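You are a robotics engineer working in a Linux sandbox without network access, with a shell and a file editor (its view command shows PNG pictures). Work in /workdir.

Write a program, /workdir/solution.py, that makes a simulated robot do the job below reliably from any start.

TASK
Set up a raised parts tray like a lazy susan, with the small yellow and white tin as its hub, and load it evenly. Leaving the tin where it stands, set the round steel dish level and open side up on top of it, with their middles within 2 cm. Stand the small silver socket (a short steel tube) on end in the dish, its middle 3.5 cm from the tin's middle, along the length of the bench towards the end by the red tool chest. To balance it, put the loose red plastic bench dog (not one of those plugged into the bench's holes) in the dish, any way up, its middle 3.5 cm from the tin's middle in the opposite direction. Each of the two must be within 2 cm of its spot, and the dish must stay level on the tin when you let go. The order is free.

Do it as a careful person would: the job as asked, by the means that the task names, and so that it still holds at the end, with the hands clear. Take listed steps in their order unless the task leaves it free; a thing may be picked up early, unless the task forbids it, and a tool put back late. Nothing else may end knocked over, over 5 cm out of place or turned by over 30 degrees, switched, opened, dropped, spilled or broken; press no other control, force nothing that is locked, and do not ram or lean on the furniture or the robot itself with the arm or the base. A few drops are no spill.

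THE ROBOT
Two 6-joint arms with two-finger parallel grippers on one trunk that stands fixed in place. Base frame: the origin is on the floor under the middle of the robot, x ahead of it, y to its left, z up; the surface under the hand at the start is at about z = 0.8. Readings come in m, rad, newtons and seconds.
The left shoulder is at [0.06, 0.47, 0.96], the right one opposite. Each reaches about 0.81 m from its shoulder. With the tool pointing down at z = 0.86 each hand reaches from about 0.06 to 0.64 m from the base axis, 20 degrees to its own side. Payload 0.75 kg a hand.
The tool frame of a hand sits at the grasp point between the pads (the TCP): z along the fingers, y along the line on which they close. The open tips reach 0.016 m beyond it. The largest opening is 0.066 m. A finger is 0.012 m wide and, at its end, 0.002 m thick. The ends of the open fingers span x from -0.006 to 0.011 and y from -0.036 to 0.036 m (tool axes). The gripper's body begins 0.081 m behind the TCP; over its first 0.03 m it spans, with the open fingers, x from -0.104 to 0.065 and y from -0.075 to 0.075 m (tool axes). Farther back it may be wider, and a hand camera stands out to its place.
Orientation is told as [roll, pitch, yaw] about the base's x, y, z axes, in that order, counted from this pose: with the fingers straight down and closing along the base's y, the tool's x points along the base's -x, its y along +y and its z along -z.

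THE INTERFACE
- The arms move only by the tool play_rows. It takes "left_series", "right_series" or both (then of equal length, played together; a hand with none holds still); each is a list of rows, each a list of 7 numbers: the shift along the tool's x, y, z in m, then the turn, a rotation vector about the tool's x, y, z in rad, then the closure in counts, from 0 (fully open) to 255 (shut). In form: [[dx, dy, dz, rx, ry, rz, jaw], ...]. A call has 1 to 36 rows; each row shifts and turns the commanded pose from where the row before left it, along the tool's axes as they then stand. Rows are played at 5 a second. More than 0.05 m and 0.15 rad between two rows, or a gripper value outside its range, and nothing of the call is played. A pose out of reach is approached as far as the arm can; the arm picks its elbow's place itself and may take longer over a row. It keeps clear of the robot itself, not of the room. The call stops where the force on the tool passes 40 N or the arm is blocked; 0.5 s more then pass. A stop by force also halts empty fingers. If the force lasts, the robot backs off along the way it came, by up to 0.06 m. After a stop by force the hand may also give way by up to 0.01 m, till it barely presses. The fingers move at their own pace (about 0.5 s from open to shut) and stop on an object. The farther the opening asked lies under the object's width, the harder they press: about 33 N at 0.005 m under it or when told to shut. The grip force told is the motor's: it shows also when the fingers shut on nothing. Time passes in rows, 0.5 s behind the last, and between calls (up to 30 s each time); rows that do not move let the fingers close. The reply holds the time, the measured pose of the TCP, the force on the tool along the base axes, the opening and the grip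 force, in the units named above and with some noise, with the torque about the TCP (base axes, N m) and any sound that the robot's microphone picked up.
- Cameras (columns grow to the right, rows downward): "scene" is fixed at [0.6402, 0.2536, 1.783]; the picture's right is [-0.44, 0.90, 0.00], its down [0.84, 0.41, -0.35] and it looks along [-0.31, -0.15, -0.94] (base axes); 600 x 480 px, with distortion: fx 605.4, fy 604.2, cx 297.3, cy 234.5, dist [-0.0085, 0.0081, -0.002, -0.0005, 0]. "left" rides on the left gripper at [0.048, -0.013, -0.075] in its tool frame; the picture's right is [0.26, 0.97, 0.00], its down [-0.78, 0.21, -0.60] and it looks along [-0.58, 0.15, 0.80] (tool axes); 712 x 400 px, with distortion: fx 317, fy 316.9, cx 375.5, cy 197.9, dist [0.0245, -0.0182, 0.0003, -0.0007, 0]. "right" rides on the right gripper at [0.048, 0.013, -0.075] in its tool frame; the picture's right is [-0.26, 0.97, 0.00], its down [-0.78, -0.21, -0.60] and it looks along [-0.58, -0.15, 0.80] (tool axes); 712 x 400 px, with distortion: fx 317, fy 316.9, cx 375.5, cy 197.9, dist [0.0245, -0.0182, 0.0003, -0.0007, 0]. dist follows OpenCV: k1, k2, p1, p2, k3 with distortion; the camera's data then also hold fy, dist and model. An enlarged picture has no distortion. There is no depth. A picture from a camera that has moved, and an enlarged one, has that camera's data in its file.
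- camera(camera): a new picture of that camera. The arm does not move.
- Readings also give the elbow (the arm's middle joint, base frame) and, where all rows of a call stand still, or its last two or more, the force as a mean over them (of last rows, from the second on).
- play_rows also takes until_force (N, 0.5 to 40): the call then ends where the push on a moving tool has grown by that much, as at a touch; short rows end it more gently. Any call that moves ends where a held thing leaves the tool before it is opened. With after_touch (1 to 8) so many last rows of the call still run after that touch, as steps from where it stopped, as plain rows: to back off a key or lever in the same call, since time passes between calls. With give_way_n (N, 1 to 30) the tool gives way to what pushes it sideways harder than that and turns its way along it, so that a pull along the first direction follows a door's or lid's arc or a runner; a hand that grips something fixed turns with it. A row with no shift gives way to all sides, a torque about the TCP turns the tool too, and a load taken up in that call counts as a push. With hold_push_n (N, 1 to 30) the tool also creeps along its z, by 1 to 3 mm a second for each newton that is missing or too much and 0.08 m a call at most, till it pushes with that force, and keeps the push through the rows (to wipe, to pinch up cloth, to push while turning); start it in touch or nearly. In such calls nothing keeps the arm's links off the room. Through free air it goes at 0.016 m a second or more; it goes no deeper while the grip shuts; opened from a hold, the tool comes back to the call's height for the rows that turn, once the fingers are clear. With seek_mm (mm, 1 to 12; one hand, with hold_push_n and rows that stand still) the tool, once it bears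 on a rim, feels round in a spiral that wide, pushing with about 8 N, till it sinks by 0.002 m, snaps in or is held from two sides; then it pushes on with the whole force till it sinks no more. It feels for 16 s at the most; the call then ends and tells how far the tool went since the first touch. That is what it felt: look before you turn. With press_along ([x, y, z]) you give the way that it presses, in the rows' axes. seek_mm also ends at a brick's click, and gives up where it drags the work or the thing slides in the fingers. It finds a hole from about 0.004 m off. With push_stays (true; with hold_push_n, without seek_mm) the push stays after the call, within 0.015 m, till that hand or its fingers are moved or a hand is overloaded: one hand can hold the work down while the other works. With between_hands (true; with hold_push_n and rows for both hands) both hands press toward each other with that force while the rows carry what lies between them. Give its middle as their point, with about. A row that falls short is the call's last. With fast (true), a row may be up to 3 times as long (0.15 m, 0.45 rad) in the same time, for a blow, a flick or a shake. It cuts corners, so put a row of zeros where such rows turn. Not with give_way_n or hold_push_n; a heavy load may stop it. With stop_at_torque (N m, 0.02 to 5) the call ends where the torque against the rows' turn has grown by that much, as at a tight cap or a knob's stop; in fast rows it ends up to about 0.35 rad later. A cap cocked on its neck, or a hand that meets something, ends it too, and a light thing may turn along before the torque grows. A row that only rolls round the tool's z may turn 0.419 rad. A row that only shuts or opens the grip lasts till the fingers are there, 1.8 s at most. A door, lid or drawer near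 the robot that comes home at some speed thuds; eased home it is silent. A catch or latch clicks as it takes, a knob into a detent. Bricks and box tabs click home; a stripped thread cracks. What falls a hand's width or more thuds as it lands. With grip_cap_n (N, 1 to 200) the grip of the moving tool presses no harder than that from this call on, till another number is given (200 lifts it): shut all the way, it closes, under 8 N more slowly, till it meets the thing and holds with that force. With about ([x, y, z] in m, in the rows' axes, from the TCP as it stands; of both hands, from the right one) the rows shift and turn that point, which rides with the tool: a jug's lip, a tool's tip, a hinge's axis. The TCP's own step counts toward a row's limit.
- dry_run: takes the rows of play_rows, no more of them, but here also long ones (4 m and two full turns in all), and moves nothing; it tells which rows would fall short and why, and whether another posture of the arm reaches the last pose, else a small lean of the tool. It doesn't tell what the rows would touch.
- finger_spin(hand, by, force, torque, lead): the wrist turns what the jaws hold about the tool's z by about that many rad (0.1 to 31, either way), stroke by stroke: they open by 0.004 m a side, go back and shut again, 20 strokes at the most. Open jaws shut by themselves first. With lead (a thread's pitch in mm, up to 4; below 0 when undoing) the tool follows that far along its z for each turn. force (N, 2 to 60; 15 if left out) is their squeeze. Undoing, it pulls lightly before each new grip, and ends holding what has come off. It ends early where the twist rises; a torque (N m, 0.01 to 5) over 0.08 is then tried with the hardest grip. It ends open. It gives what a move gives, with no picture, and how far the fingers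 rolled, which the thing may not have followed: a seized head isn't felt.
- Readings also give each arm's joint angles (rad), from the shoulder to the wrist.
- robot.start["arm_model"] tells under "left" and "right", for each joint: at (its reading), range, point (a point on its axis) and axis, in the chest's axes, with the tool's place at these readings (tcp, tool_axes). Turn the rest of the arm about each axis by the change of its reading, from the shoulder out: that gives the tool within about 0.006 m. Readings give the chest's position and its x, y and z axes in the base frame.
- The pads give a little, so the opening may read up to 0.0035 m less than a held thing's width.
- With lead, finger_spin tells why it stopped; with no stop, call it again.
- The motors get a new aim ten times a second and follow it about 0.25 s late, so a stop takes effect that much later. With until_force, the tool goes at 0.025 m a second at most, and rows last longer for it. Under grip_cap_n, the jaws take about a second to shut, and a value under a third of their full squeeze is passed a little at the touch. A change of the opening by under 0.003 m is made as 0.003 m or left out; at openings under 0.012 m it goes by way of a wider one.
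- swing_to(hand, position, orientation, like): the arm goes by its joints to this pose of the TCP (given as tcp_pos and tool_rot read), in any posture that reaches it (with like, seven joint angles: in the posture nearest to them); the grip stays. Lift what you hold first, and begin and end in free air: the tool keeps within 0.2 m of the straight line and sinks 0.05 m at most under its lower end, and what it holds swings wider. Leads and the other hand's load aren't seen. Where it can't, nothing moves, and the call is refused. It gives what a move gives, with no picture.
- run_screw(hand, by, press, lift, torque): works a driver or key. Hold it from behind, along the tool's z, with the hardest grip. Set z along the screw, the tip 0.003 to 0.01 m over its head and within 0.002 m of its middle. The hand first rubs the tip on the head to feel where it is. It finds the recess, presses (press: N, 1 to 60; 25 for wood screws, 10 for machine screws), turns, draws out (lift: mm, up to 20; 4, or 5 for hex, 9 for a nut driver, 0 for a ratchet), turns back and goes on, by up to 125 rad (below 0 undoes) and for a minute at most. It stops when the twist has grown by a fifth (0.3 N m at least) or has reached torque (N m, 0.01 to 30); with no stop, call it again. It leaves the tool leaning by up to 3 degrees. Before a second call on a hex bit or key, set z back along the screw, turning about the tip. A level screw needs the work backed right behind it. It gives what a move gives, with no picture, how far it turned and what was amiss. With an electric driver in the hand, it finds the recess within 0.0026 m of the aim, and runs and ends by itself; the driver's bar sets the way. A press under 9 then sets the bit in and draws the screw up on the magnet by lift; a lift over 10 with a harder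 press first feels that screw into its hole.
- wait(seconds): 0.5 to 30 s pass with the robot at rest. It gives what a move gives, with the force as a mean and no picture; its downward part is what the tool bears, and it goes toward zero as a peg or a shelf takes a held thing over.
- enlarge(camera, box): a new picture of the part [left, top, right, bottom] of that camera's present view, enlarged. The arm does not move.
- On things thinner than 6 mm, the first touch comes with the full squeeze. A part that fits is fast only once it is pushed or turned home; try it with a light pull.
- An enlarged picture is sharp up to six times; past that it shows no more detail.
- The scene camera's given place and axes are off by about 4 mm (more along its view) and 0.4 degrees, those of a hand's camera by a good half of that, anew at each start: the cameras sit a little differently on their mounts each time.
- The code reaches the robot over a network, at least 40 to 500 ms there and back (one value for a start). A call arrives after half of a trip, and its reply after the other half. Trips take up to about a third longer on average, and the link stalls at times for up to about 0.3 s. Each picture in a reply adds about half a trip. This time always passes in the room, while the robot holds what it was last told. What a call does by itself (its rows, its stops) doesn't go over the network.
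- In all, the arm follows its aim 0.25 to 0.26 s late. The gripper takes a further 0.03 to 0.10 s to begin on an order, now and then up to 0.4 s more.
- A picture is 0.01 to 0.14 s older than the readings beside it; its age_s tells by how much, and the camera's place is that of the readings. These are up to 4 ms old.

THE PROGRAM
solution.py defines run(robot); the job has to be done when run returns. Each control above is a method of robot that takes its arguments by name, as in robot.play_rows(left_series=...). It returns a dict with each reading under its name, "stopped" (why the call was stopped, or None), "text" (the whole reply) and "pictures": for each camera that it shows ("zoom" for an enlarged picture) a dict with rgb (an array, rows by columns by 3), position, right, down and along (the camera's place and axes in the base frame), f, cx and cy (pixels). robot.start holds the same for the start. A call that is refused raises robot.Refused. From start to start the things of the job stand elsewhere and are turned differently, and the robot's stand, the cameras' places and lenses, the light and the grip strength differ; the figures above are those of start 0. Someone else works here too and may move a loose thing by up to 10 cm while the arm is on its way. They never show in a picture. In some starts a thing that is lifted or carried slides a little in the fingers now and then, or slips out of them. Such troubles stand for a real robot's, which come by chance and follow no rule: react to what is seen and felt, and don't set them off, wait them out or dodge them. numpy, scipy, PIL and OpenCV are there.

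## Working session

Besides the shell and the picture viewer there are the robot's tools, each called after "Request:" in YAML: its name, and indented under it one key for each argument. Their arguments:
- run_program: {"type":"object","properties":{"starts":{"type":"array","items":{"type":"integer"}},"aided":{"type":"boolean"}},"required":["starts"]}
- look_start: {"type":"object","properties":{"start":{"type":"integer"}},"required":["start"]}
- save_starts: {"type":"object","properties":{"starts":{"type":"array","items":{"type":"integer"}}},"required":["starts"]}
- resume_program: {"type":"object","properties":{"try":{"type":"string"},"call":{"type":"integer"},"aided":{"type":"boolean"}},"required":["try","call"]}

Start 0 reads:
time: 0.0
left_tcp_pos: [0.3469, 0.2345, 1.0312]
left_tool_rot: [0.009, 0.009, -0.002]
left_wrist_force: [0.4, -0.9, -0.6]
left_wrist_torque: [-0.01, 0.02, 0.0]
left_width: 0.0659
left_finger_force: 0.0
left_joint angles: [0.688, 0.051, 0.0, 1.607, 0.0, 1.496, 0.686]
left_elbow: [0.118, 0.423, 1.2569]
right_tcp_pos: [0.3439, -0.0841, 0.998]
right_tool_rot: [-0.013, 0.009, 0.0]
right_wrist_force: [-0.2, 0.0, -0.3]
right_wrist_torque: [0.04, 0.02, 0.03]
right_width: 0.0659
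right_finger_force: 0.1
right_joint angles: [0.937, 0.443, 0.0, 1.155, 0.0, 1.559, 0.935]
right_elbow: [0.1679, -0.323, 1.2058]
chest position: [-0.0002, 0.0001, 0.96]
chest axes: [[1.0, -0.0002, 0.0], [0.0002, 1.0, 0.0], [0.0, 0.0, 1.0]]
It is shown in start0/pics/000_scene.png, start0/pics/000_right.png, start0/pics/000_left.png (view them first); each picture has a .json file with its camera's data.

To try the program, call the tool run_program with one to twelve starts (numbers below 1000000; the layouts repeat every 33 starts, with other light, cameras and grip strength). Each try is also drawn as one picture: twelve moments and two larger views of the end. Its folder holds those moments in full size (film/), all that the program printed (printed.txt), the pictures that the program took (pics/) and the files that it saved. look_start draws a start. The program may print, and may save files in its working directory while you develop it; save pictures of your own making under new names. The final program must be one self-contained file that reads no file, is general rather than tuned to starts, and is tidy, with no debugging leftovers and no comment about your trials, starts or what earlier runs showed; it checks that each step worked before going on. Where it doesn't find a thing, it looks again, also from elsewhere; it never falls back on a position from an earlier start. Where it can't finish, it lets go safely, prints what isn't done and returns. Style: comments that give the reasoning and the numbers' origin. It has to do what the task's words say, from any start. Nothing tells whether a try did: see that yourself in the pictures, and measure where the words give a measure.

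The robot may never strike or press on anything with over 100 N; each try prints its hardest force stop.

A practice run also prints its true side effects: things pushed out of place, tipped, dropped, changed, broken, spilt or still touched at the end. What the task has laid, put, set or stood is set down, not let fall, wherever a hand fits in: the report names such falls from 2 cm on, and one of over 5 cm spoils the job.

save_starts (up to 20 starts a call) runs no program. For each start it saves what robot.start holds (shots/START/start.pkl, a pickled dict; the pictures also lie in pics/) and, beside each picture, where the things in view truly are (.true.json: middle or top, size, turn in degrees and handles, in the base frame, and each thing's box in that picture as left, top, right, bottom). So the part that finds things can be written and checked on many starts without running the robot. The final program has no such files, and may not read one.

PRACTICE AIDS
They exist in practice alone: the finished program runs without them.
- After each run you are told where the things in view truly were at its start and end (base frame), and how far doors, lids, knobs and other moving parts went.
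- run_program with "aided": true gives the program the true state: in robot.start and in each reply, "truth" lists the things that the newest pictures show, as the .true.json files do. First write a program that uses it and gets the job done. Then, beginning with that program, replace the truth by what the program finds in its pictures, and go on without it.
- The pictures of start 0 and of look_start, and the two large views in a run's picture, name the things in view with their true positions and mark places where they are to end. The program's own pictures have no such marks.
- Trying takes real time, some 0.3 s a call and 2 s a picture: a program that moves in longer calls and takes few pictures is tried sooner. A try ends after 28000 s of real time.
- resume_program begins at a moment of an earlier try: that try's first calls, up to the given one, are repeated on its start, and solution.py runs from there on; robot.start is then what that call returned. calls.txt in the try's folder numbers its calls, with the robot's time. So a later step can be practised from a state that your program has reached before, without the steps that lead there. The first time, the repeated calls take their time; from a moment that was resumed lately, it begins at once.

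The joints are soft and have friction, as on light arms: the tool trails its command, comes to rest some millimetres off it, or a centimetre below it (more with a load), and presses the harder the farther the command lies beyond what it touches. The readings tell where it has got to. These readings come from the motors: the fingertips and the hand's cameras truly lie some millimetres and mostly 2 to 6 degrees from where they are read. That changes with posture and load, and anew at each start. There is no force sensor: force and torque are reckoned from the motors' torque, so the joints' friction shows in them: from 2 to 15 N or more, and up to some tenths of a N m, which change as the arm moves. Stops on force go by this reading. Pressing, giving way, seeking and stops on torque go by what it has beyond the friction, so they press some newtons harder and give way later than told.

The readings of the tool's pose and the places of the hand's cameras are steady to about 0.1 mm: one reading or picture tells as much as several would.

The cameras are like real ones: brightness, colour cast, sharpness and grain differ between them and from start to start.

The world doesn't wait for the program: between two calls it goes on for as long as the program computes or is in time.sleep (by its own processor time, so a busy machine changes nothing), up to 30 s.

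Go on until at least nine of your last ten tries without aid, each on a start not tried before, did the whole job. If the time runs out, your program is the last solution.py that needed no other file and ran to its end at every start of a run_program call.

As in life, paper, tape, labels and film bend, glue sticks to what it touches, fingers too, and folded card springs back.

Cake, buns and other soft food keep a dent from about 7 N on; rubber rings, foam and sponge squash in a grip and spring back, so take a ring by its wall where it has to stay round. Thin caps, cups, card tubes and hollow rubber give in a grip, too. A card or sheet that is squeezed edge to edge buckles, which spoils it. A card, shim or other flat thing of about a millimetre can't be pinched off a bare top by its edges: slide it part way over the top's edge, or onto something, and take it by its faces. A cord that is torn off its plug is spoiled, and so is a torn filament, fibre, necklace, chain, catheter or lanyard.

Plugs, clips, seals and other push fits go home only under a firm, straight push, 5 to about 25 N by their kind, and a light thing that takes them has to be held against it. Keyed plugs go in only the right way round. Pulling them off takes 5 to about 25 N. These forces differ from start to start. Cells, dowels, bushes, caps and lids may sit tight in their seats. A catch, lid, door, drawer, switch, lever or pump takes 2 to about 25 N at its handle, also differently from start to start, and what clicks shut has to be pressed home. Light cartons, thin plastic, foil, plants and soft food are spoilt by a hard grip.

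```bash
cd /workdir && ls -laR . | head -50 && cat start0/pics/*.json; nproc; free -g; python3 -c "import cv2, numpy, scipy; print(cv2.__version__, numpy.__version__, scipy.__version__)"; pip list 2>/dev/null
```

```text
.:
total 16
drwxr-xr-x  4 agent agent 4096 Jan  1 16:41 .
drwxr-xr-x 22 root  root  4096 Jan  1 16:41 ..
drwxr-xr-x  2 agent agent 4096 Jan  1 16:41 pics
drwxr-xr-x  3 agent agent 4096 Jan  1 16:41 start0

./pics:
total 8
drwxr-xr-x 2 agent agent 4096 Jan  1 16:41 .
drwxr-xr-x 4 agent agent 4096 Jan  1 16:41 ..

./start0:
total 12
drwxr-xr-x 3 agent agent 4096 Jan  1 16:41 .
drwxr-xr-x 4 agent agent 4096 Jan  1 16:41 ..
drwxr-xr-x 2 agent agent 4096 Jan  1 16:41 pics

./start0/pics:
total 1256
drwxr-xr-x 2 agent agent   4096 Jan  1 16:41 .
drwxr-xr-x 3 agent agent   4096 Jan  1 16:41 ..
-rw-r--r-- 1 agent agent    275 Jan  1  1970 000_left.json
-rw-r--r-- 1 agent agent 454923 Jan  1  1970 000_left.png
-rw-r--r-- 1 agent agent    279 Jan  1  1970 000_right.json
-rw-r--r-- 1 agent agent 382479 Jan  1  1970 000_right.png
-rw-r--r-- 1 agent agent    276 Jan  1  1970 000_scene.json
-rw-r--r-- 1 agent agent 418733 Jan  1  1970 000_scene.png
{"position": [0.2994, 0.2208, 1.1059], "right": [-0.2537, 0.9673, 0.0096], "down": [0.7814, 0.1992, 0.5913], "along": [0.57, 0.1576, -0.8064], "f": 317.0, "cx": 375.5, "cy": 197.9, "fy": 316.9, "dist": [0.0245, -0.0182, 0.0003, -0.0007, 0], "model": "radial", "age_s": 0.024}{"position": [0.2959, -0.0716, 1.0734], "right": [0.2557, 0.9666, -0.0144], "down": [0.781, -0.1978, 0.5923], "along": [0.5697, -0.1627, -0.8056], "f": 317.0, "cx": 375.5, "cy": 197.9, "fy": 316.9, "dist": [0.0245, -0.0182, 0.0003, -0.0007, 0], "model": "radial", "age_s": 0.045}{"position": [0.6402, 0.2536, 1.783], "right": [-0.4382, 0.8989, 0.0], "down":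 [0.8427, 0.4108, -0.3481], "along": [-0.3129, -0.1525, -0.9375], "f": 605.4, "cx": 297.3, "cy": 234.5, "fy": 604.2, "dist": [-0.0085, 0.0081, -0.002, -0.0005, 0], "model": "radial", "age_s": 0.056}2
               total        used        free      shared  buff/cache   available
Mem:               3           0           3           0           0           3
Swap:              0           0           0
4.12.0 2.3.5 1.16.1
```

View /workdir/start0/pics/000_scene.png

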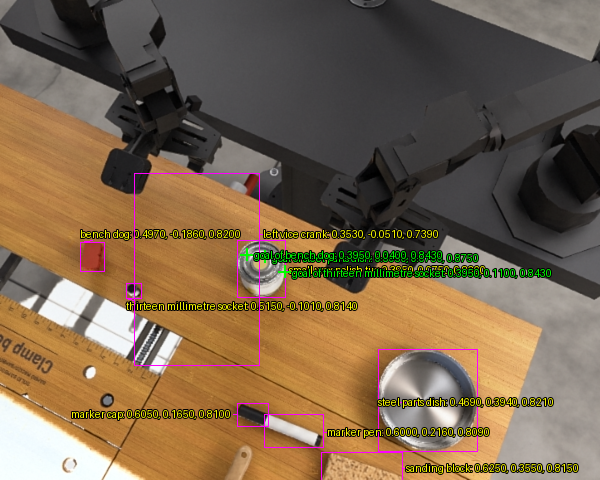

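View /workdir/start0/pics/000_right.png

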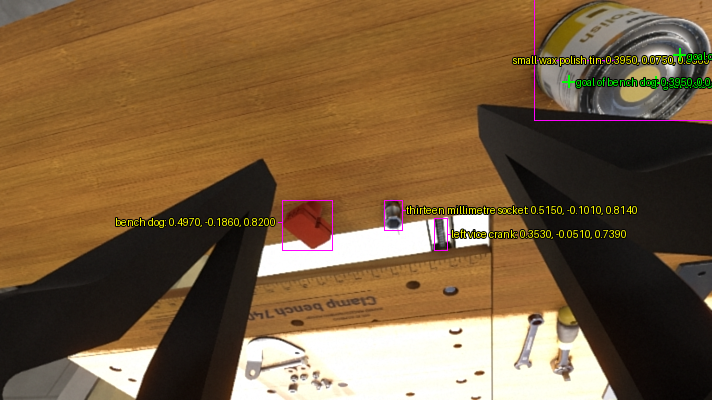

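View /workdir/start0/pics/000_left.png

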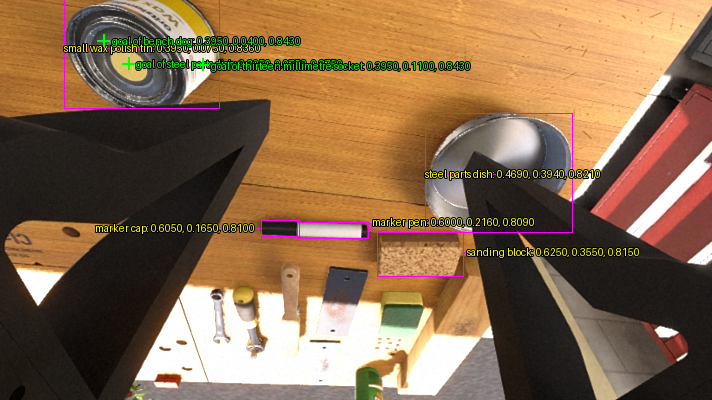

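Request:
save_starts:
  starts: [0,1,2,3,4,5,6,7,8,9,10,11,12,13,14,15,16,17,18,19]

```text
shots/0: start.pkl, pics/000_scene.true.json, pics/000_right.true.json, pics/000_left.true.json
shots/1: start.pkl, pics/000_scene.true.json, pics/000_right.true.json, pics/000_left.true.json
shots/2: start.pkl, pics/000_scene.true.json, pics/000_right.true.json, pics/000_left.true.json
shots/3: start.pkl, pics/000_scene.true.json, pics/000_right.true.json, pics/000_left.true.json
shots/4: start.pkl, pics/000_scene.true.json, pics/000_right.true.json, pics/000_left.true.json
shots/5: start.pkl, pics/000_scene.true.json, pics/000_right.true.json, pics/000_left.true.json
shots/6: start.pkl, pics/000_scene.true.json, pics/000_right.true.json, pics/000_left.true.json
shots/7: start.pkl, pics/000_scene.true.json, pics/000_right.true.json, pics/000_left.true.json
shots/8: start.pkl, pics/000_scene.true.json, pics/000_right.true.json, pics/000_left.true.json
shots/9: start.pkl, pics/000_scene.true.json, pics/000_right.true.json, pics/000_left.true.json
shots/10: start.pkl, pics/000_scene.true.json, pics/000_right.true.json, pics/000_left.true.json
shots/11: start.pkl, pics/000_scene.true.json, pics/000_right.true.json, pics/000_left.true.json
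shots/12: start.pkl, pics/000_scene.true.json, pics/000_right.true.json, pics/000_left.true.json
shots/13: start.pkl, pics/000_scene.true.json, pics/000_right.true.json, pics/000_left.true.json
shots/14: start.pkl, pics/000_scene.true.json, pics/000_right.true.json, pics/000_left.true.json
shots/15: start.pkl, pics/000_scene.true.json, pics/000_right.true.json, pics/000_left.true.json
shots/16: start.pkl, pics/000_scene.true.json, pics/000_right.true.json, pics/000_left.true.json
shots/17: start.pkl, pics/000_scene.true.json, pics/000_right.true.json, pics/000_left.true.json
shots/18: start.pkl, pics/000_scene.true.json, pics/000_right.true.json, pics/000_left.true.json
shots/19: start.pkl, pics/000_scene.true.json, pics/000_right.true.json, pics/000_left.true.json
```

```bash
cd /workdir && ls -R shots/0; cat shots/0/pics/000_scene.true.json; echo; python3 -c "
import pickle
s=pickle.load(open('shots/0/start.pkl','rb'))
for k,v in s.items():
    if k=='pictures':
        for c,p in v.items(): print(c,{a:(b if a!='rgb' else b.shape) for a,b in p.items()})
    else: print(k,':',v)
"
```

```text
shots/0:
pics
start.pkl

shots/0/pics:
000_left.json
000_left.png
000_left.true.json
000_right.json
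000_right.png
000_right.true.json
000_scene.json
000_scene.png
000_scene.true.json
{"time_s": 0.0, "things": [{"name": "steel parts dish", "centre": [0.469, 0.394, 0.821], "size": [0.15, 0.146, 0.042], "yaw": -66.0, "tilt": 0, "foot_top_z": [0.8, 0.842], "box": [378, 349, 477, 451]}, {"name": "small wax polish tin", "centre": [0.395, 0.075, 0.836], "size": [0.074, 0.074, 0.072], "yaw": -90.0, "tilt": 0, "foot_top_z": [0.8, 0.872], "box": [237, 240, 285, 297]}, {"name": "thirteen millimetre socket", "centre": [0.515, -0.101, 0.814], "size": [0.019, 0.018, 0.028], "yaw": -36.0, "tilt": 0, "foot_top_z": [0.8, 0.828], "box": [126, 283, 141, 298]}, {"name": "bench dog", "centre": [0.497, -0.186, 0.82], "size": [0.044, 0.027, 0.041], "yaw": -156.0, "tilt": 0, "foot_top_z": [0.8, 0.841], "box": [80, 242, 104, 271]}, {"name": "left vice crank", "centre": [0.353, -0.051, 0.739], "handles": [[0.219, -0.051, 0.698]], "moves": "turns", "axis": [-1.0, 0.0, 0.0], "pivot": [0.286, -0.051, 0.754], "now": 0.0, "shut_open": [-144.0, 4680.0], "box": [134, 173, 259, 365]}, {"name": "marker pen", "centre": [0.6, 0.216, 0.809], "size": [0.018, 0.018, 0.122], "yaw": 5.0, "tilt": 90, "foot_top_z": [0.8, 0.819], "box": [264, 414, 323, 447]}, {"name": "marker cap", "centre": [0.605, 0.165, 0.81], "size": [0.02, 0.019, 0.045], "yaw": 5.0, "tilt": 90, "foot_top_z": [0.8, 0.82], "box": [237, 403, 268, 426]}, {"name": "sanding block", "centre": [0.625, 0.355, 0.815], "size": [0.11, 0.062, 0.03], "yaw": -82.0, "tilt": 0, "foot_top_z": [0.8, 0.83], "box": [321, 452, 402, 483]}]}
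stopped : None
text : time: 0.0
left_tcp_pos: [0.3469, 0.2345, 1.0312]
left_tool_rot: [0.009, 0.009, -0.002]
left_wrist_force: [0.4, -0.9, -0.6]
left_wrist_torque: [-0.01, 0.02, 0.0]
left_width: 0.0659
left_finger_force: 0.0
left_joint angles: [0.688, 0.051, 0.0, 1.607, 0.0, 1.496, 0.686]
left_elbow: [0.118, 0.423, 1.2569]
right_tcp_pos: [0.3439, -0.0841, 0.998]
right_tool_rot: [-0.013, 0.009, 0.0]
right_wrist_force: [-0.2, 0.0, -0.3]
right_wrist_torque: [0.04, 0.02, 0.03]
right_width: 0.0659
right_finger_force: 0.1
right_joint angles: [0.937, 0.443, 0.0, 1.155, 0.0, 1.559, 0.935]
right_elbow: [0.1679, -0.323, 1.2058]
chest position: [-0.0002, 0.0001, 0.96]
chest axes: [[1.0, -0.0002, 0.0], [0.0002, 1.0, 0.0], [0.0, 0.0, 1.0]]
time : 0.0
left_tcp_pos : [0.3469, 0.2345, 1.0312]
left_tool_rot : [0.009, 0.009, -0.002]
left_wrist_force : [0.4, -0.9, -0.6]
left_wrist_torque : [-0.01, 0.02, 0.0]
left_width : 0.0659
left_finger_force : 0.0
left_joint angles : [0.688, 0.051, 0.0, 1.607, 0.0, 1.496, 0.686]
left_elbow : [0.118, 0.423, 1.2569]
right_tcp_pos : [0.3439, -0.0841, 0.998]
right_tool_rot : [-0.013, 0.009, 0.0]
right_wrist_force : [-0.2, 0.0, -0.3]
right_wrist_torque : [0.04, 0.02, 0.03]
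right_width : 0.0659
right_finger_force : 0.1
right_joint angles : [0.937, 0.443, 0.0, 1.155, 0.0, 1.559, 0.935]
right_elbow : [0.1679, -0.323, 1.2058]
chest position : [-0.0002, 0.0001, 0.96]
chest axes : [[1.0, -0.0002, 0.0], [0.0002, 1.0, 0.0], [0.0, 0.0, 1.0]]
scene {'position': array([0.6402, 0.2536, 1.783 ]), 'right': array([-0.4382,  0.8989,  0.    ]), 'down': array([ 0.8427,  0.4108, -0.3481]), 'along': array([-0.3129, -0.1525, -0.9375]), 'f': 605.4, 'cx': 297.3, 'cy': 234.5, 'fy': 604.2, 'dist': array([-0.0085,  0.0081, -0.002 , -0.0005,  0.    ]), 'model': 'radial', 'age_s': 0.056, 'rgb': (480, 600, 3)}
right {'position': array([ 0.2959, -0.0716,  1.0734]), 'right': array([ 0.2557,  0.9666, -0.0144]), 'down': array([ 0.781 , -0.1978,  0.5923]), 'along': array([ 0.5697, -0.1627, -0.8056]), 'f': 317.0, 'cx': 375.5, 'cy': 197.9, 'fy': 316.9, 'dist': array([ 0.0245, -0.0182,  0.0003, -0.0007,  0.    ]), 'model': 'radial', 'age_s': 0.045, 'rgb': (400, 712, 3)}
left {'position': array([0.2994, 0.2208, 1.1059]), 'right': array([-0.2537,  0.9673,  0.0096]), 'down': array([0.7814, 0.1992, 0.5913]), 'along': array([ 0.57  ,  0.1576, -0.8064]), 'f': 317.0, 'cx': 375.5, 'cy': 197.9, 'fy': 316.9, 'dist': array([ 0.0245, -0.0182,  0.0003, -0.0007,  0.    ]), 'model': 'radial', 'age_s': 0.024, 'rgb': (400, 712, 3)}
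arm_model : {'left': {'at': [0.68783, 0.04992, 0.0, 1.6071, -0.00035, 1.49662, 0.68522], 'range': [[-3.05433, 3.05433], [-1.81514, 1.22173], [0.0, 0.0], [0.03491, 3.10669], [-3.05433, 3.05433], [-1.8326, 2.19911], [-3.05433, 3.05433]], 'point': [[0.06, 0.47, -0.048], [0.06, 0.47, 0.0], [0.06, 0.47, 0.0], [0.1175, 0.4227, 0.2967], [0.2715, 0.2962, 0.2794], [0.3484, 0.233, 0.2708], [0.3475, 0.2338, 0.1661]], 'axis': [[0.0, 0.0, -1.0], [0.6349, 0.7726, 0.0], [0.0, 0.0, 0.0], [0.6349, 0.7726, 0.0], [-0.7697, 0.6325, 0.0861], [0.6349, 0.7726, 0.0004], [0.009, -0.0079, 0.9999]], 'slides': [False, False, False, False, False, False, False], 'tcp': [0.3467, 0.2346, 0.0711], 'tool_axes': [[-1.0, 0.0018, 0.0082], [0.0018, 1.0, 0.0079], [-0.0082, 0.0079, -0.9999]]}, 'right': {'at': [0.93689, 0.44262, 0.0, 1.15506, 0.0, 1.55875, 0.93532], 'range': [[-3.05433, 3.05433], [-1.81514, 1.22173], [0.0, 0.0], [0.03491, 3.10669], [-3.05433, 3.05433], [-1.8326, 2.19911], [-3.05433, 3.05433]], 'point': [[0.06, -0.47, -0.0481], [0.06, -0.47, 0.0], [0.06, -0.47, 0.0], [0.168, -0.3231, 0.2456], [0.2864, -0.162, 0.2402], [0.3456, -0.0815, 0.2375], [0.3447, -0.0827, 0.1328]], 'axis': [[0.0, 0.0, 1.0], [-0.8057, 0.5923, 0.0], [0.0, 0.0, 0.0], [-0.8057, 0.5923, 0.0], [0.5921, 0.8054, -0.0269], [-0.8057, 0.5923, 0.0001], [-0.0089, -0.0119, -0.9999]], 'slides': [False, False, False, False, False, False, False], 'tcp': [0.3439, -0.0838, 0.0378], 'tool_axes': [[-1.0, -0.0007, 0.0081], [-0.0008, 0.9999, -0.0119], [-0.0081, -0.0119, -0.9999]]}}
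```

```bash
cd /workdir && python3 -c "
import pickle,json
import numpy as np
for i in range(20):
    s=pickle.load(open(f'shots/{i}/start.pkl','rb'))
    T={}
    for c in ['scene','left','right']:
        for t in json.load(open(f'shots/{i}/pics/000_{c}.true.json'))['things']:
            T.setdefault(t['name'],t)
    print('==',i, 'L',s['left_tcp_pos'],'R',s['right_tcp_pos'],'cam',s['pictures']['scene']['position'], s['chest position'])
    for n in ['steel parts dish','small wax polish tin','thirteen millimetre socket','bench dog']:
        t=T.get(n)
        print('   ',n,None if t is None else (t['centre'],t['size'],t['yaw'],t['tilt']))
    print('    others:',[(n,t['centre']) for n,t in T.items() if n not in ['steel parts dish','small wax polish tin','thirteen millimetre socket','bench dog']])
"

```

```text
== 0 L [0.3469, 0.2345, 1.0312] R [0.3439, -0.0841, 0.998] cam [0.6402 0.2536 1.783 ] [-0.0002, 0.0001, 0.96]
    steel parts dish ([0.469, 0.394, 0.821], [0.15, 0.146, 0.042], -66.0, 0)
    small wax polish tin ([0.395, 0.075, 0.836], [0.074, 0.074, 0.072], -90.0, 0)
    thirteen millimetre socket ([0.515, -0.101, 0.814], [0.019, 0.018, 0.028], -36.0, 0)
    bench dog ([0.497, -0.186, 0.82], [0.044, 0.027, 0.041], -156.0, 0)
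    others: [('left vice crank', [0.353, -0.051, 0.739]), ('marker pen', [0.6, 0.216, 0.809]), ('marker cap', [0.605, 0.165, 0.81]), ('sanding block', [0.625, 0.355, 0.815])]
== 1 L [0.349, 0.2799, 1.0442] R [0.2881, -0.0333, 1.0612] cam [0.233  0.395  1.7332] [0.0001, -0.0, 0.9601]
    steel parts dish ([0.379, 0.393, 0.821], [0.15, 0.146, 0.042], 94.0, 0)
    small wax polish tin ([0.339, 0.086, 0.836], [0.074, 0.074, 0.072], -90.0, 0)
    thirteen millimetre socket ([0.522, 0.047, 0.814], [0.019, 0.018, 0.028], 140.0, 0)
    bench dog ([0.361, -0.023, 0.82], [0.044, 0.027, 0.041], 149.0, 0)
    others: [('left vice crank', [0.353, -0.051, 0.739]), ('marker pen', [0.6, 0.216, 0.809]), ('marker cap', [0.605, 0.165, 0.81]), ('sanding block', [0.625, 0.355, 0.815])]
== 2 L [0.3152, 0.1619, 1.0399] R [0.3334, -0.1188, 0.9985] cam [0.5556 0.0872 1.7899] [0.0001, 0.0, 0.9602]
    steel parts dish ([0.434, 0.326, 0.821], [0.15, 0.146, 0.042], -11.0, 0)
    small wax polish tin ([0.335, 0.044, 0.836], [0.074, 0.074, 0.072], -90.0, 0)
    thirteen millimetre socket ([0.491, -0.207, 0.814], [0.019, 0.018, 0.028], 2.0, 0)
    bench dog ([0.453, -0.124, 0.82], [0.044, 0.027, 0.041], -46.0, 0)
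    others: [('left vice crank', [0.353, -0.001, 0.739]), ('marker cap', [0.605, 0.215, 0.81]), ('marker pen', [0.6, 0.266, 0.809]), ('vice jaw', [0.676, -0.317, 0.789])]
== 3 L [0.3668, 0.2965, 1.0706] R [0.2837, -0.0589, 1.0441] cam [0.1579 0.1546 1.7668] [-0.0001, -0.0, 0.9601]
    steel parts dish ([0.37, 0.351, 0.821], [0.15, 0.146, 0.042], 87.0, 0)
    small wax polish tin ([0.338, 0.083, 0.836], [0.074, 0.074, 0.072], -90.0, 0)
    thirteen millimetre socket ([0.52, -0.081, 0.814], [0.019, 0.018, 0.028], -7.0, 0)
    bench dog ([0.337, 0.004, 0.82], [0.044, 0.027, 0.041], -66.0, 0)
    others: [('left vice crank', [0.353, -0.001, 0.739]), ('marker pen', [0.6, 0.266, 0.809]), ('marker cap', [0.605, 0.215, 0.81]), ('sanding block', [0.625, 0.405, 0.815])]
== 4 L [0.3277, 0.1346, 0.9991] R [0.3257, -0.1383, 0.9985] cam [0.517  0.0175 1.7396] [-0.0001, -0.0, 0.9599]
    steel parts dish ([0.337, 0.232, 0.821], [0.15, 0.146, 0.042], 172.0, 0)
    small wax polish tin ([0.338, 0.052, 0.836], [0.074, 0.074, 0.072], -90.0, 0)
    thirteen millimetre socket ([0.493, -0.003, 0.814], [0.019, 0.018, 0.028], 139.0, 0)
    bench dog ([0.393, -0.252, 0.82], [0.044, 0.027, 0.041], 90.0, 0)
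    others: [('left vice crank', [0.353, -0.001, 0.739]), ('marker cap', [0.605, 0.215, 0.81]), ('marker pen', [0.6, 0.266, 0.809])]
== 5 L [0.2902, 0.0025, 1.0496] R [0.3382, -0.3678, 1.0604] cam [ 0.6015 -0.144   2.0649] [0.0001, 0.0, 0.9602]
    steel parts dish ([0.443, 0.061, 0.821], [0.15, 0.146, 0.042], -129.0, 0)
    small wax polish tin ([0.354, -0.108, 0.836], [0.074, 0.074, 0.072], -90.0, 0)
    thirteen millimetre socket ([0.515, -0.279, 0.814], [0.019, 0.018, 0.028], 73.0, 0)
    bench dog ([0.336, -0.379, 0.82], [0.044, 0.027, 0.041], -77.0, 0)
    others: [('left vice crank', [0.353, 0.049, 0.739]), ('right vice crank', [0.353, -0.582, 0.739]), ('vice jaw', [0.676, -0.267, 0.789])]
== 6 L [0.353, 0.0288, 0.9973] R [0.308, -0.283, 1.1101] cam [ 0.2619 -0.1074  1.8177] [0.0, -0.0001, 0.9601]
    steel parts dish ([0.496, 0.214, 0.821], [0.15, 0.146, 0.042], 59.0, 0)
    small wax polish tin ([0.47, -0.112, 0.836], [0.074, 0.074, 0.072], -90.0, 0)
    thirteen millimetre socket ([0.531, -0.298, 0.814], [0.019, 0.018, 0.028], 77.0, 0)
    bench dog ([0.549, -0.362, 0.82], [0.044, 0.027, 0.041], -10.0, 0)
    others: [('left vice crank', [0.403, -0.001, 0.739]), ('marker cap', [0.655, 0.215, 0.81]), ('marker pen', [0.65, 0.266, 0.809])]
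== 7 L [0.3562, 0.2192, 1.0303] R [0.2801, -0.0761, 1.0661] cam [0.4987 0.2805 1.7794] [-0.0002, 0.0, 0.9599]
    steel parts dish ([0.512, 0.274, 0.821], [0.15, 0.146, 0.042], -44.0, 0)
    small wax polish tin ([0.422, 0.029, 0.836], [0.074, 0.074, 0.072], -90.0, 0)
    thirteen millimetre socket ([0.555, -0.232, 0.814], [0.019, 0.018, 0.028], 11.0, 0)
    bench dog ([0.447, -0.066, 0.82], [0.044, 0.027, 0.041], -69.0, 0)
    others: [('left vice crank', [0.403, -0.001, 0.739]), ('marker pen', [0.65, 0.266, 0.809]), ('marker cap', [0.655, 0.215, 0.81]), ('sanding block', [0.675, 0.405, 0.815])]
== 8 L [0.2847, 0.0561, 1.0757] R [0.3514, -0.2272, 1.0599] cam [ 0.6843 -0.3125  1.97  ] [0.0, -0.0001, 0.96]
    steel parts dish ([0.46, 0.098, 0.821], [0.15, 0.146, 0.042], 14.0, 0)
    small wax polish tin ([0.405, -0.046, 0.836], [0.074, 0.074, 0.072], -90.0, 0)
    thirteen millimetre socket ([0.486, -0.226, 0.814], [0.019, 0.018, 0.028], 4.0, 0)
    bench dog ([0.355, -0.269, 0.82], [0.044, 0.027, 0.041], 168.0, 0)
    others: [('left vice crank', [0.353, 0.049, 0.739]), ('vice jaw', [0.676, -0.267, 0.789])]
== 9 L [0.3232, 0.3142, 1.1228] R [0.3496, -0.0516, 0.9977] cam [0.4665 0.166  1.7517] [-0.0001, -0.0, 0.9601]
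    steel parts dish ([0.35, 0.344, 0.821], [0.15, 0.146, 0.042], 129.0, 0)
    small wax polish tin ([0.339, 0.134, 0.836], [0.074, 0.074, 0.072], -90.0, 0)
    thirteen millimetre socket ([0.482, -0.075, 0.814], [0.019, 0.018, 0.028], 90.0, 0)
    bench dog ([0.426, 0.017, 0.82], [0.044, 0.027, 0.041], -66.0, 0)
    others: [('left vice crank', [0.353, -0.001, 0.739]), ('marker cap', [0.605, 0.215, 0.81]), ('marker pen', [0.6, 0.266, 0.809]), ('sanding block', [0.625, 0.405, 0.815])]
== 10 L [0.3278, 0.133, 0.999] R [0.372, -0.1911, 1.0286] cam [ 0.4125 -0.0535  1.7985] [-0.0001, -0.0, 0.9599]
    steel parts dish ([0.352, 0.265, 0.821], [0.15, 0.146, 0.042], 65.0, 0)
    small wax polish tin ([0.322, 0.019, 0.836], [0.074, 0.074, 0.072], -90.0, 0)
    thirteen millimetre socket ([0.458, -0.225, 0.814], [0.019, 0.018, 0.028], 157.0, 0)
    bench dog ([0.397, -0.091, 0.82], [0.044, 0.027, 0.041], -70.0, 0)
    others: [('left vice crank', [0.353, 0.049, 0.739]), ('marker cap', [0.605, 0.265, 0.81]), ('marker pen', [0.6, 0.316, 0.809]), ('vice jaw', [0.676, -0.267, 0.789])]
== 11 L [0.2716, 0.1038, 1.0726] R [0.3679, -0.1992, 1.0407] cam [0.5376 0.0124 1.7423] [-0.0, 0.0001, 0.96]
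    steel parts dish ([0.472, 0.164, 0.821], [0.15, 0.146, 0.042], -2.0, 0)
    small wax polish tin ([0.329, -0.002, 0.836], [0.074, 0.074, 0.072], -90.0, 0)
    thirteen millimetre socket ([0.52, -0.194, 0.814], [0.019, 0.018, 0.028], -66.0, 0)
    bench dog ([0.41, -0.163, 0.82], [0.044, 0.027, 0.041], -115.0, 0)
    others: [('left vice crank', [0.353, -0.051, 0.739]), ('marker cap', [0.605, 0.165, 0.81]), ('vice jaw', [0.676, -0.367, 0.789]), ('marker pen', [0.6, 0.216, 0.809])]
== 12 L [0.2896, -0.0124, 0.9968] R [0.343, -0.3739, 1.066] cam [0.2513 0.0575 1.7994] [-0.0001, -0.0001, 0.96]
    steel parts dish ([0.4, 0.119, 0.821], [0.15, 0.146, 0.042], -135.0, 0)
    small wax polish tin ([0.334, -0.238, 0.836], [0.074, 0.074, 0.072], -90.0, 0)
    thirteen millimetre socket ([0.491, -0.304, 0.814], [0.019, 0.018, 0.028], 18.0, 0)
    bench dog ([0.316, -0.435, 0.82], [0.044, 0.027, 0.041], -141.0, 0)
    others: [('left vice crank', [0.353, -0.051, 0.739]), ('marker cap', [0.605, 0.165, 0.81]), ('marker pen', [0.6, 0.216, 0.809]), ('vice jaw', [0.676, -0.367, 0.789]), ('right vice crank', [0.353, -0.682, 0.739])]
== 13 L [0.2714, 0.1023, 1.0713] R [0.3094, -0.1731, 1.088] cam [0.5604 0.1428 1.7844] [0.0, 0.0002, 0.9601]
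    steel parts dish ([0.435, 0.267, 0.821], [0.15, 0.146, 0.042], 12.0, 0)
    small wax polish tin ([0.487, 0.038, 0.836], [0.074, 0.074, 0.072], -90.0, 0)
    thirteen millimetre socket ([0.546, -0.171, 0.814], [0.019, 0.018, 0.028], 38.0, 0)
    bench dog ([0.481, -0.298, 0.82], [0.044, 0.027, 0.041], 24.0, 0)
    others: [('left vice crank', [0.403, 0.049, 0.739])]
== 14 L [0.2757, 0.0915, 1.0749] R [0.3316, -0.1246, 0.9989] cam [0.515  0.1838 2.095 ] [0.0001, 0.0002, 0.96]
    steel parts dish ([0.387, 0.185, 0.821], [0.15, 0.146, 0.042], -3.0, 0)
    small wax polish tin ([0.389, 0.026, 0.836], [0.074, 0.074, 0.072], -90.0, 0)
    thirteen millimetre socket ([0.46, -0.267, 0.814], [0.019, 0.018, 0.028], 35.0, 0)
    bench dog ([0.431, -0.097, 0.82], [0.044, 0.027, 0.041], 176.0, 0)
    others: [('left vice crank', [0.353, -0.101, 0.739]), ('marker cap', [0.605, 0.115, 0.81]), ('marker pen', [0.6, 0.166, 0.809])]
== 15 L [0.354, 0.0083, 0.9967] R [0.4163, -0.432, 1.0555] cam [0.2153 0.1307 2.0608] [0.0001, -0.0, 0.96]
    steel parts dish ([0.478, 0.032, 0.821], [0.15, 0.146, 0.042], 178.0, 0)
    small wax polish tin ([0.442, -0.155, 0.836], [0.074, 0.074, 0.072], -90.0, 0)
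    thirteen millimetre socket ([0.53, -0.255, 0.814], [0.019, 0.018, 0.028], 31.0, 0)
    bench dog ([0.288, -0.41, 0.82], [0.044, 0.027, 0.041], 102.0, 0)
    others: [('left vice crank', [0.353, -0.051, 0.739]), ('marker cap', [0.605, 0.165, 0.81]), ('marker pen', [0.6, 0.216, 0.809]), ('vice jaw', [0.676, -0.367, 0.789]), ('right vice crank', [0.353, -0.682, 0.739]), ('steel spacer', [0.751, -0.539, 0.805]), ('left seat bracket', [0.781, -0.363, 0.816])]
== 16 L [0.2637, 0.1199, 1.0795] R [0.3058, -0.179, 1.0896] cam [0.6217 0.0996 1.6923] [0.0002, 0.0001, 0.9601]
    steel parts dish ([0.414, 0.192, 0.821], [0.15, 0.146, 0.042], -45.0, 0)
    small wax polish tin ([0.392, 0.031, 0.836], [0.074, 0.074, 0.072], -90.0, 0)
    thirteen millimetre socket ([0.447, -0.077, 0.814], [0.019, 0.018, 0.028], -113.0, 0)
    bench dog ([0.328, -0.277, 0.82], [0.044, 0.027, 0.041], -18.0, 0)
    others: [('left vice crank', [0.353, -0.001, 0.739]), ('marker cap', [0.605, 0.215, 0.81])]
== 17 L [0.2889, -0.0252, 0.9966] R [0.3239, -0.3311, 1.0305] cam [0.5758 0.0174 1.723 ] [0.0001, -0.0001, 0.96]
    steel parts dish ([0.449, 0.089, 0.821], [0.15, 0.146, 0.042], 131.0, 0)
    small wax polish tin ([0.366, -0.22, 0.836], [0.074, 0.074, 0.072], -90.0, 0)
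    thirteen millimetre socket ([0.498, -0.316, 0.814], [0.019, 0.018, 0.028], -151.0, 0)
    bench dog ([0.371, -0.329, 0.82], [0.044, 0.027, 0.041], 69.0, 0)
    others: [('left vice crank', [0.353, -0.001, 0.739]), ('right vice crank', [0.353, -0.632, 0.739]), ('vice jaw', [0.676, -0.317, 0.789]), ('marker cap', [0.605, 0.215, 0.81])]
== 18 L [0.2883, 0.0312, 1.0366] R [0.3518, -0.3063, 1.0268] cam [0.2956 0.1637 2.11  ] [0.0001, -0.0001, 0.9599]
    steel parts dish ([0.384, 0.112, 0.821], [0.15, 0.146, 0.042], 175.0, 0)
    small wax polish tin ([0.328, -0.077, 0.836], [0.074, 0.074, 0.072], -90.0, 0)
    thirteen millimetre socket ([0.514, -0.333, 0.814], [0.019, 0.018, 0.028], 95.0, 0)
    bench dog ([0.325, -0.37, 0.82], [0.044, 0.027, 0.041], 145.0, 0)
    others: [('left vice crank', [0.353, -0.051, 0.739]), ('marker cap', [0.605, 0.165, 0.81]), ('vice jaw', [0.676, -0.367, 0.789]), ('marker pen', [0.6, 0.216, 0.809])]
== 19 L [0.3477, 0.3667, 1.0829] R [0.2892, 0.0105, 0.9961] cam [0.4923 0.3635 1.7616] [0.0002, -0.0, 0.9599]
    steel parts dish ([0.452, 0.486, 0.821], [0.15, 0.146, 0.042], 100.0, 0)
    small wax polish tin ([0.411, 0.174, 0.836], [0.074, 0.074, 0.072], -90.0, 0)
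    thirteen millimetre socket ([0.504, 0.101, 0.814], [0.019, 0.018, 0.028], 131.0, 0)
    bench dog ([0.376, -0.05, 0.82], [0.044, 0.027, 0.041], -17.0, 0)
    others: [('left vice crank', [0.353, 0.049, 0.739]), ('marker pen', [0.6, 0.316, 0.809]), ('marker cap', [0.605, 0.265, 0.81]), ('sanding block', [0.625, 0.455, 0.815])]
```

```bash
cd /workdir && mkdir -p view && python3 -c "
from PIL import Image
for k in range(0,20,6):
    ids=list(range(k,min(k+6,20)))
    im=Image.new('RGB',(1800,960))
    for j,i in enumerate(ids):
        im.paste(Image.open(f'shots/{i}/pics/000_scene.png'),((j%3)*600,(j//3)*480))
    im.save(f'view/scenes_{k}.png')
"

```

```text
(no output)
```

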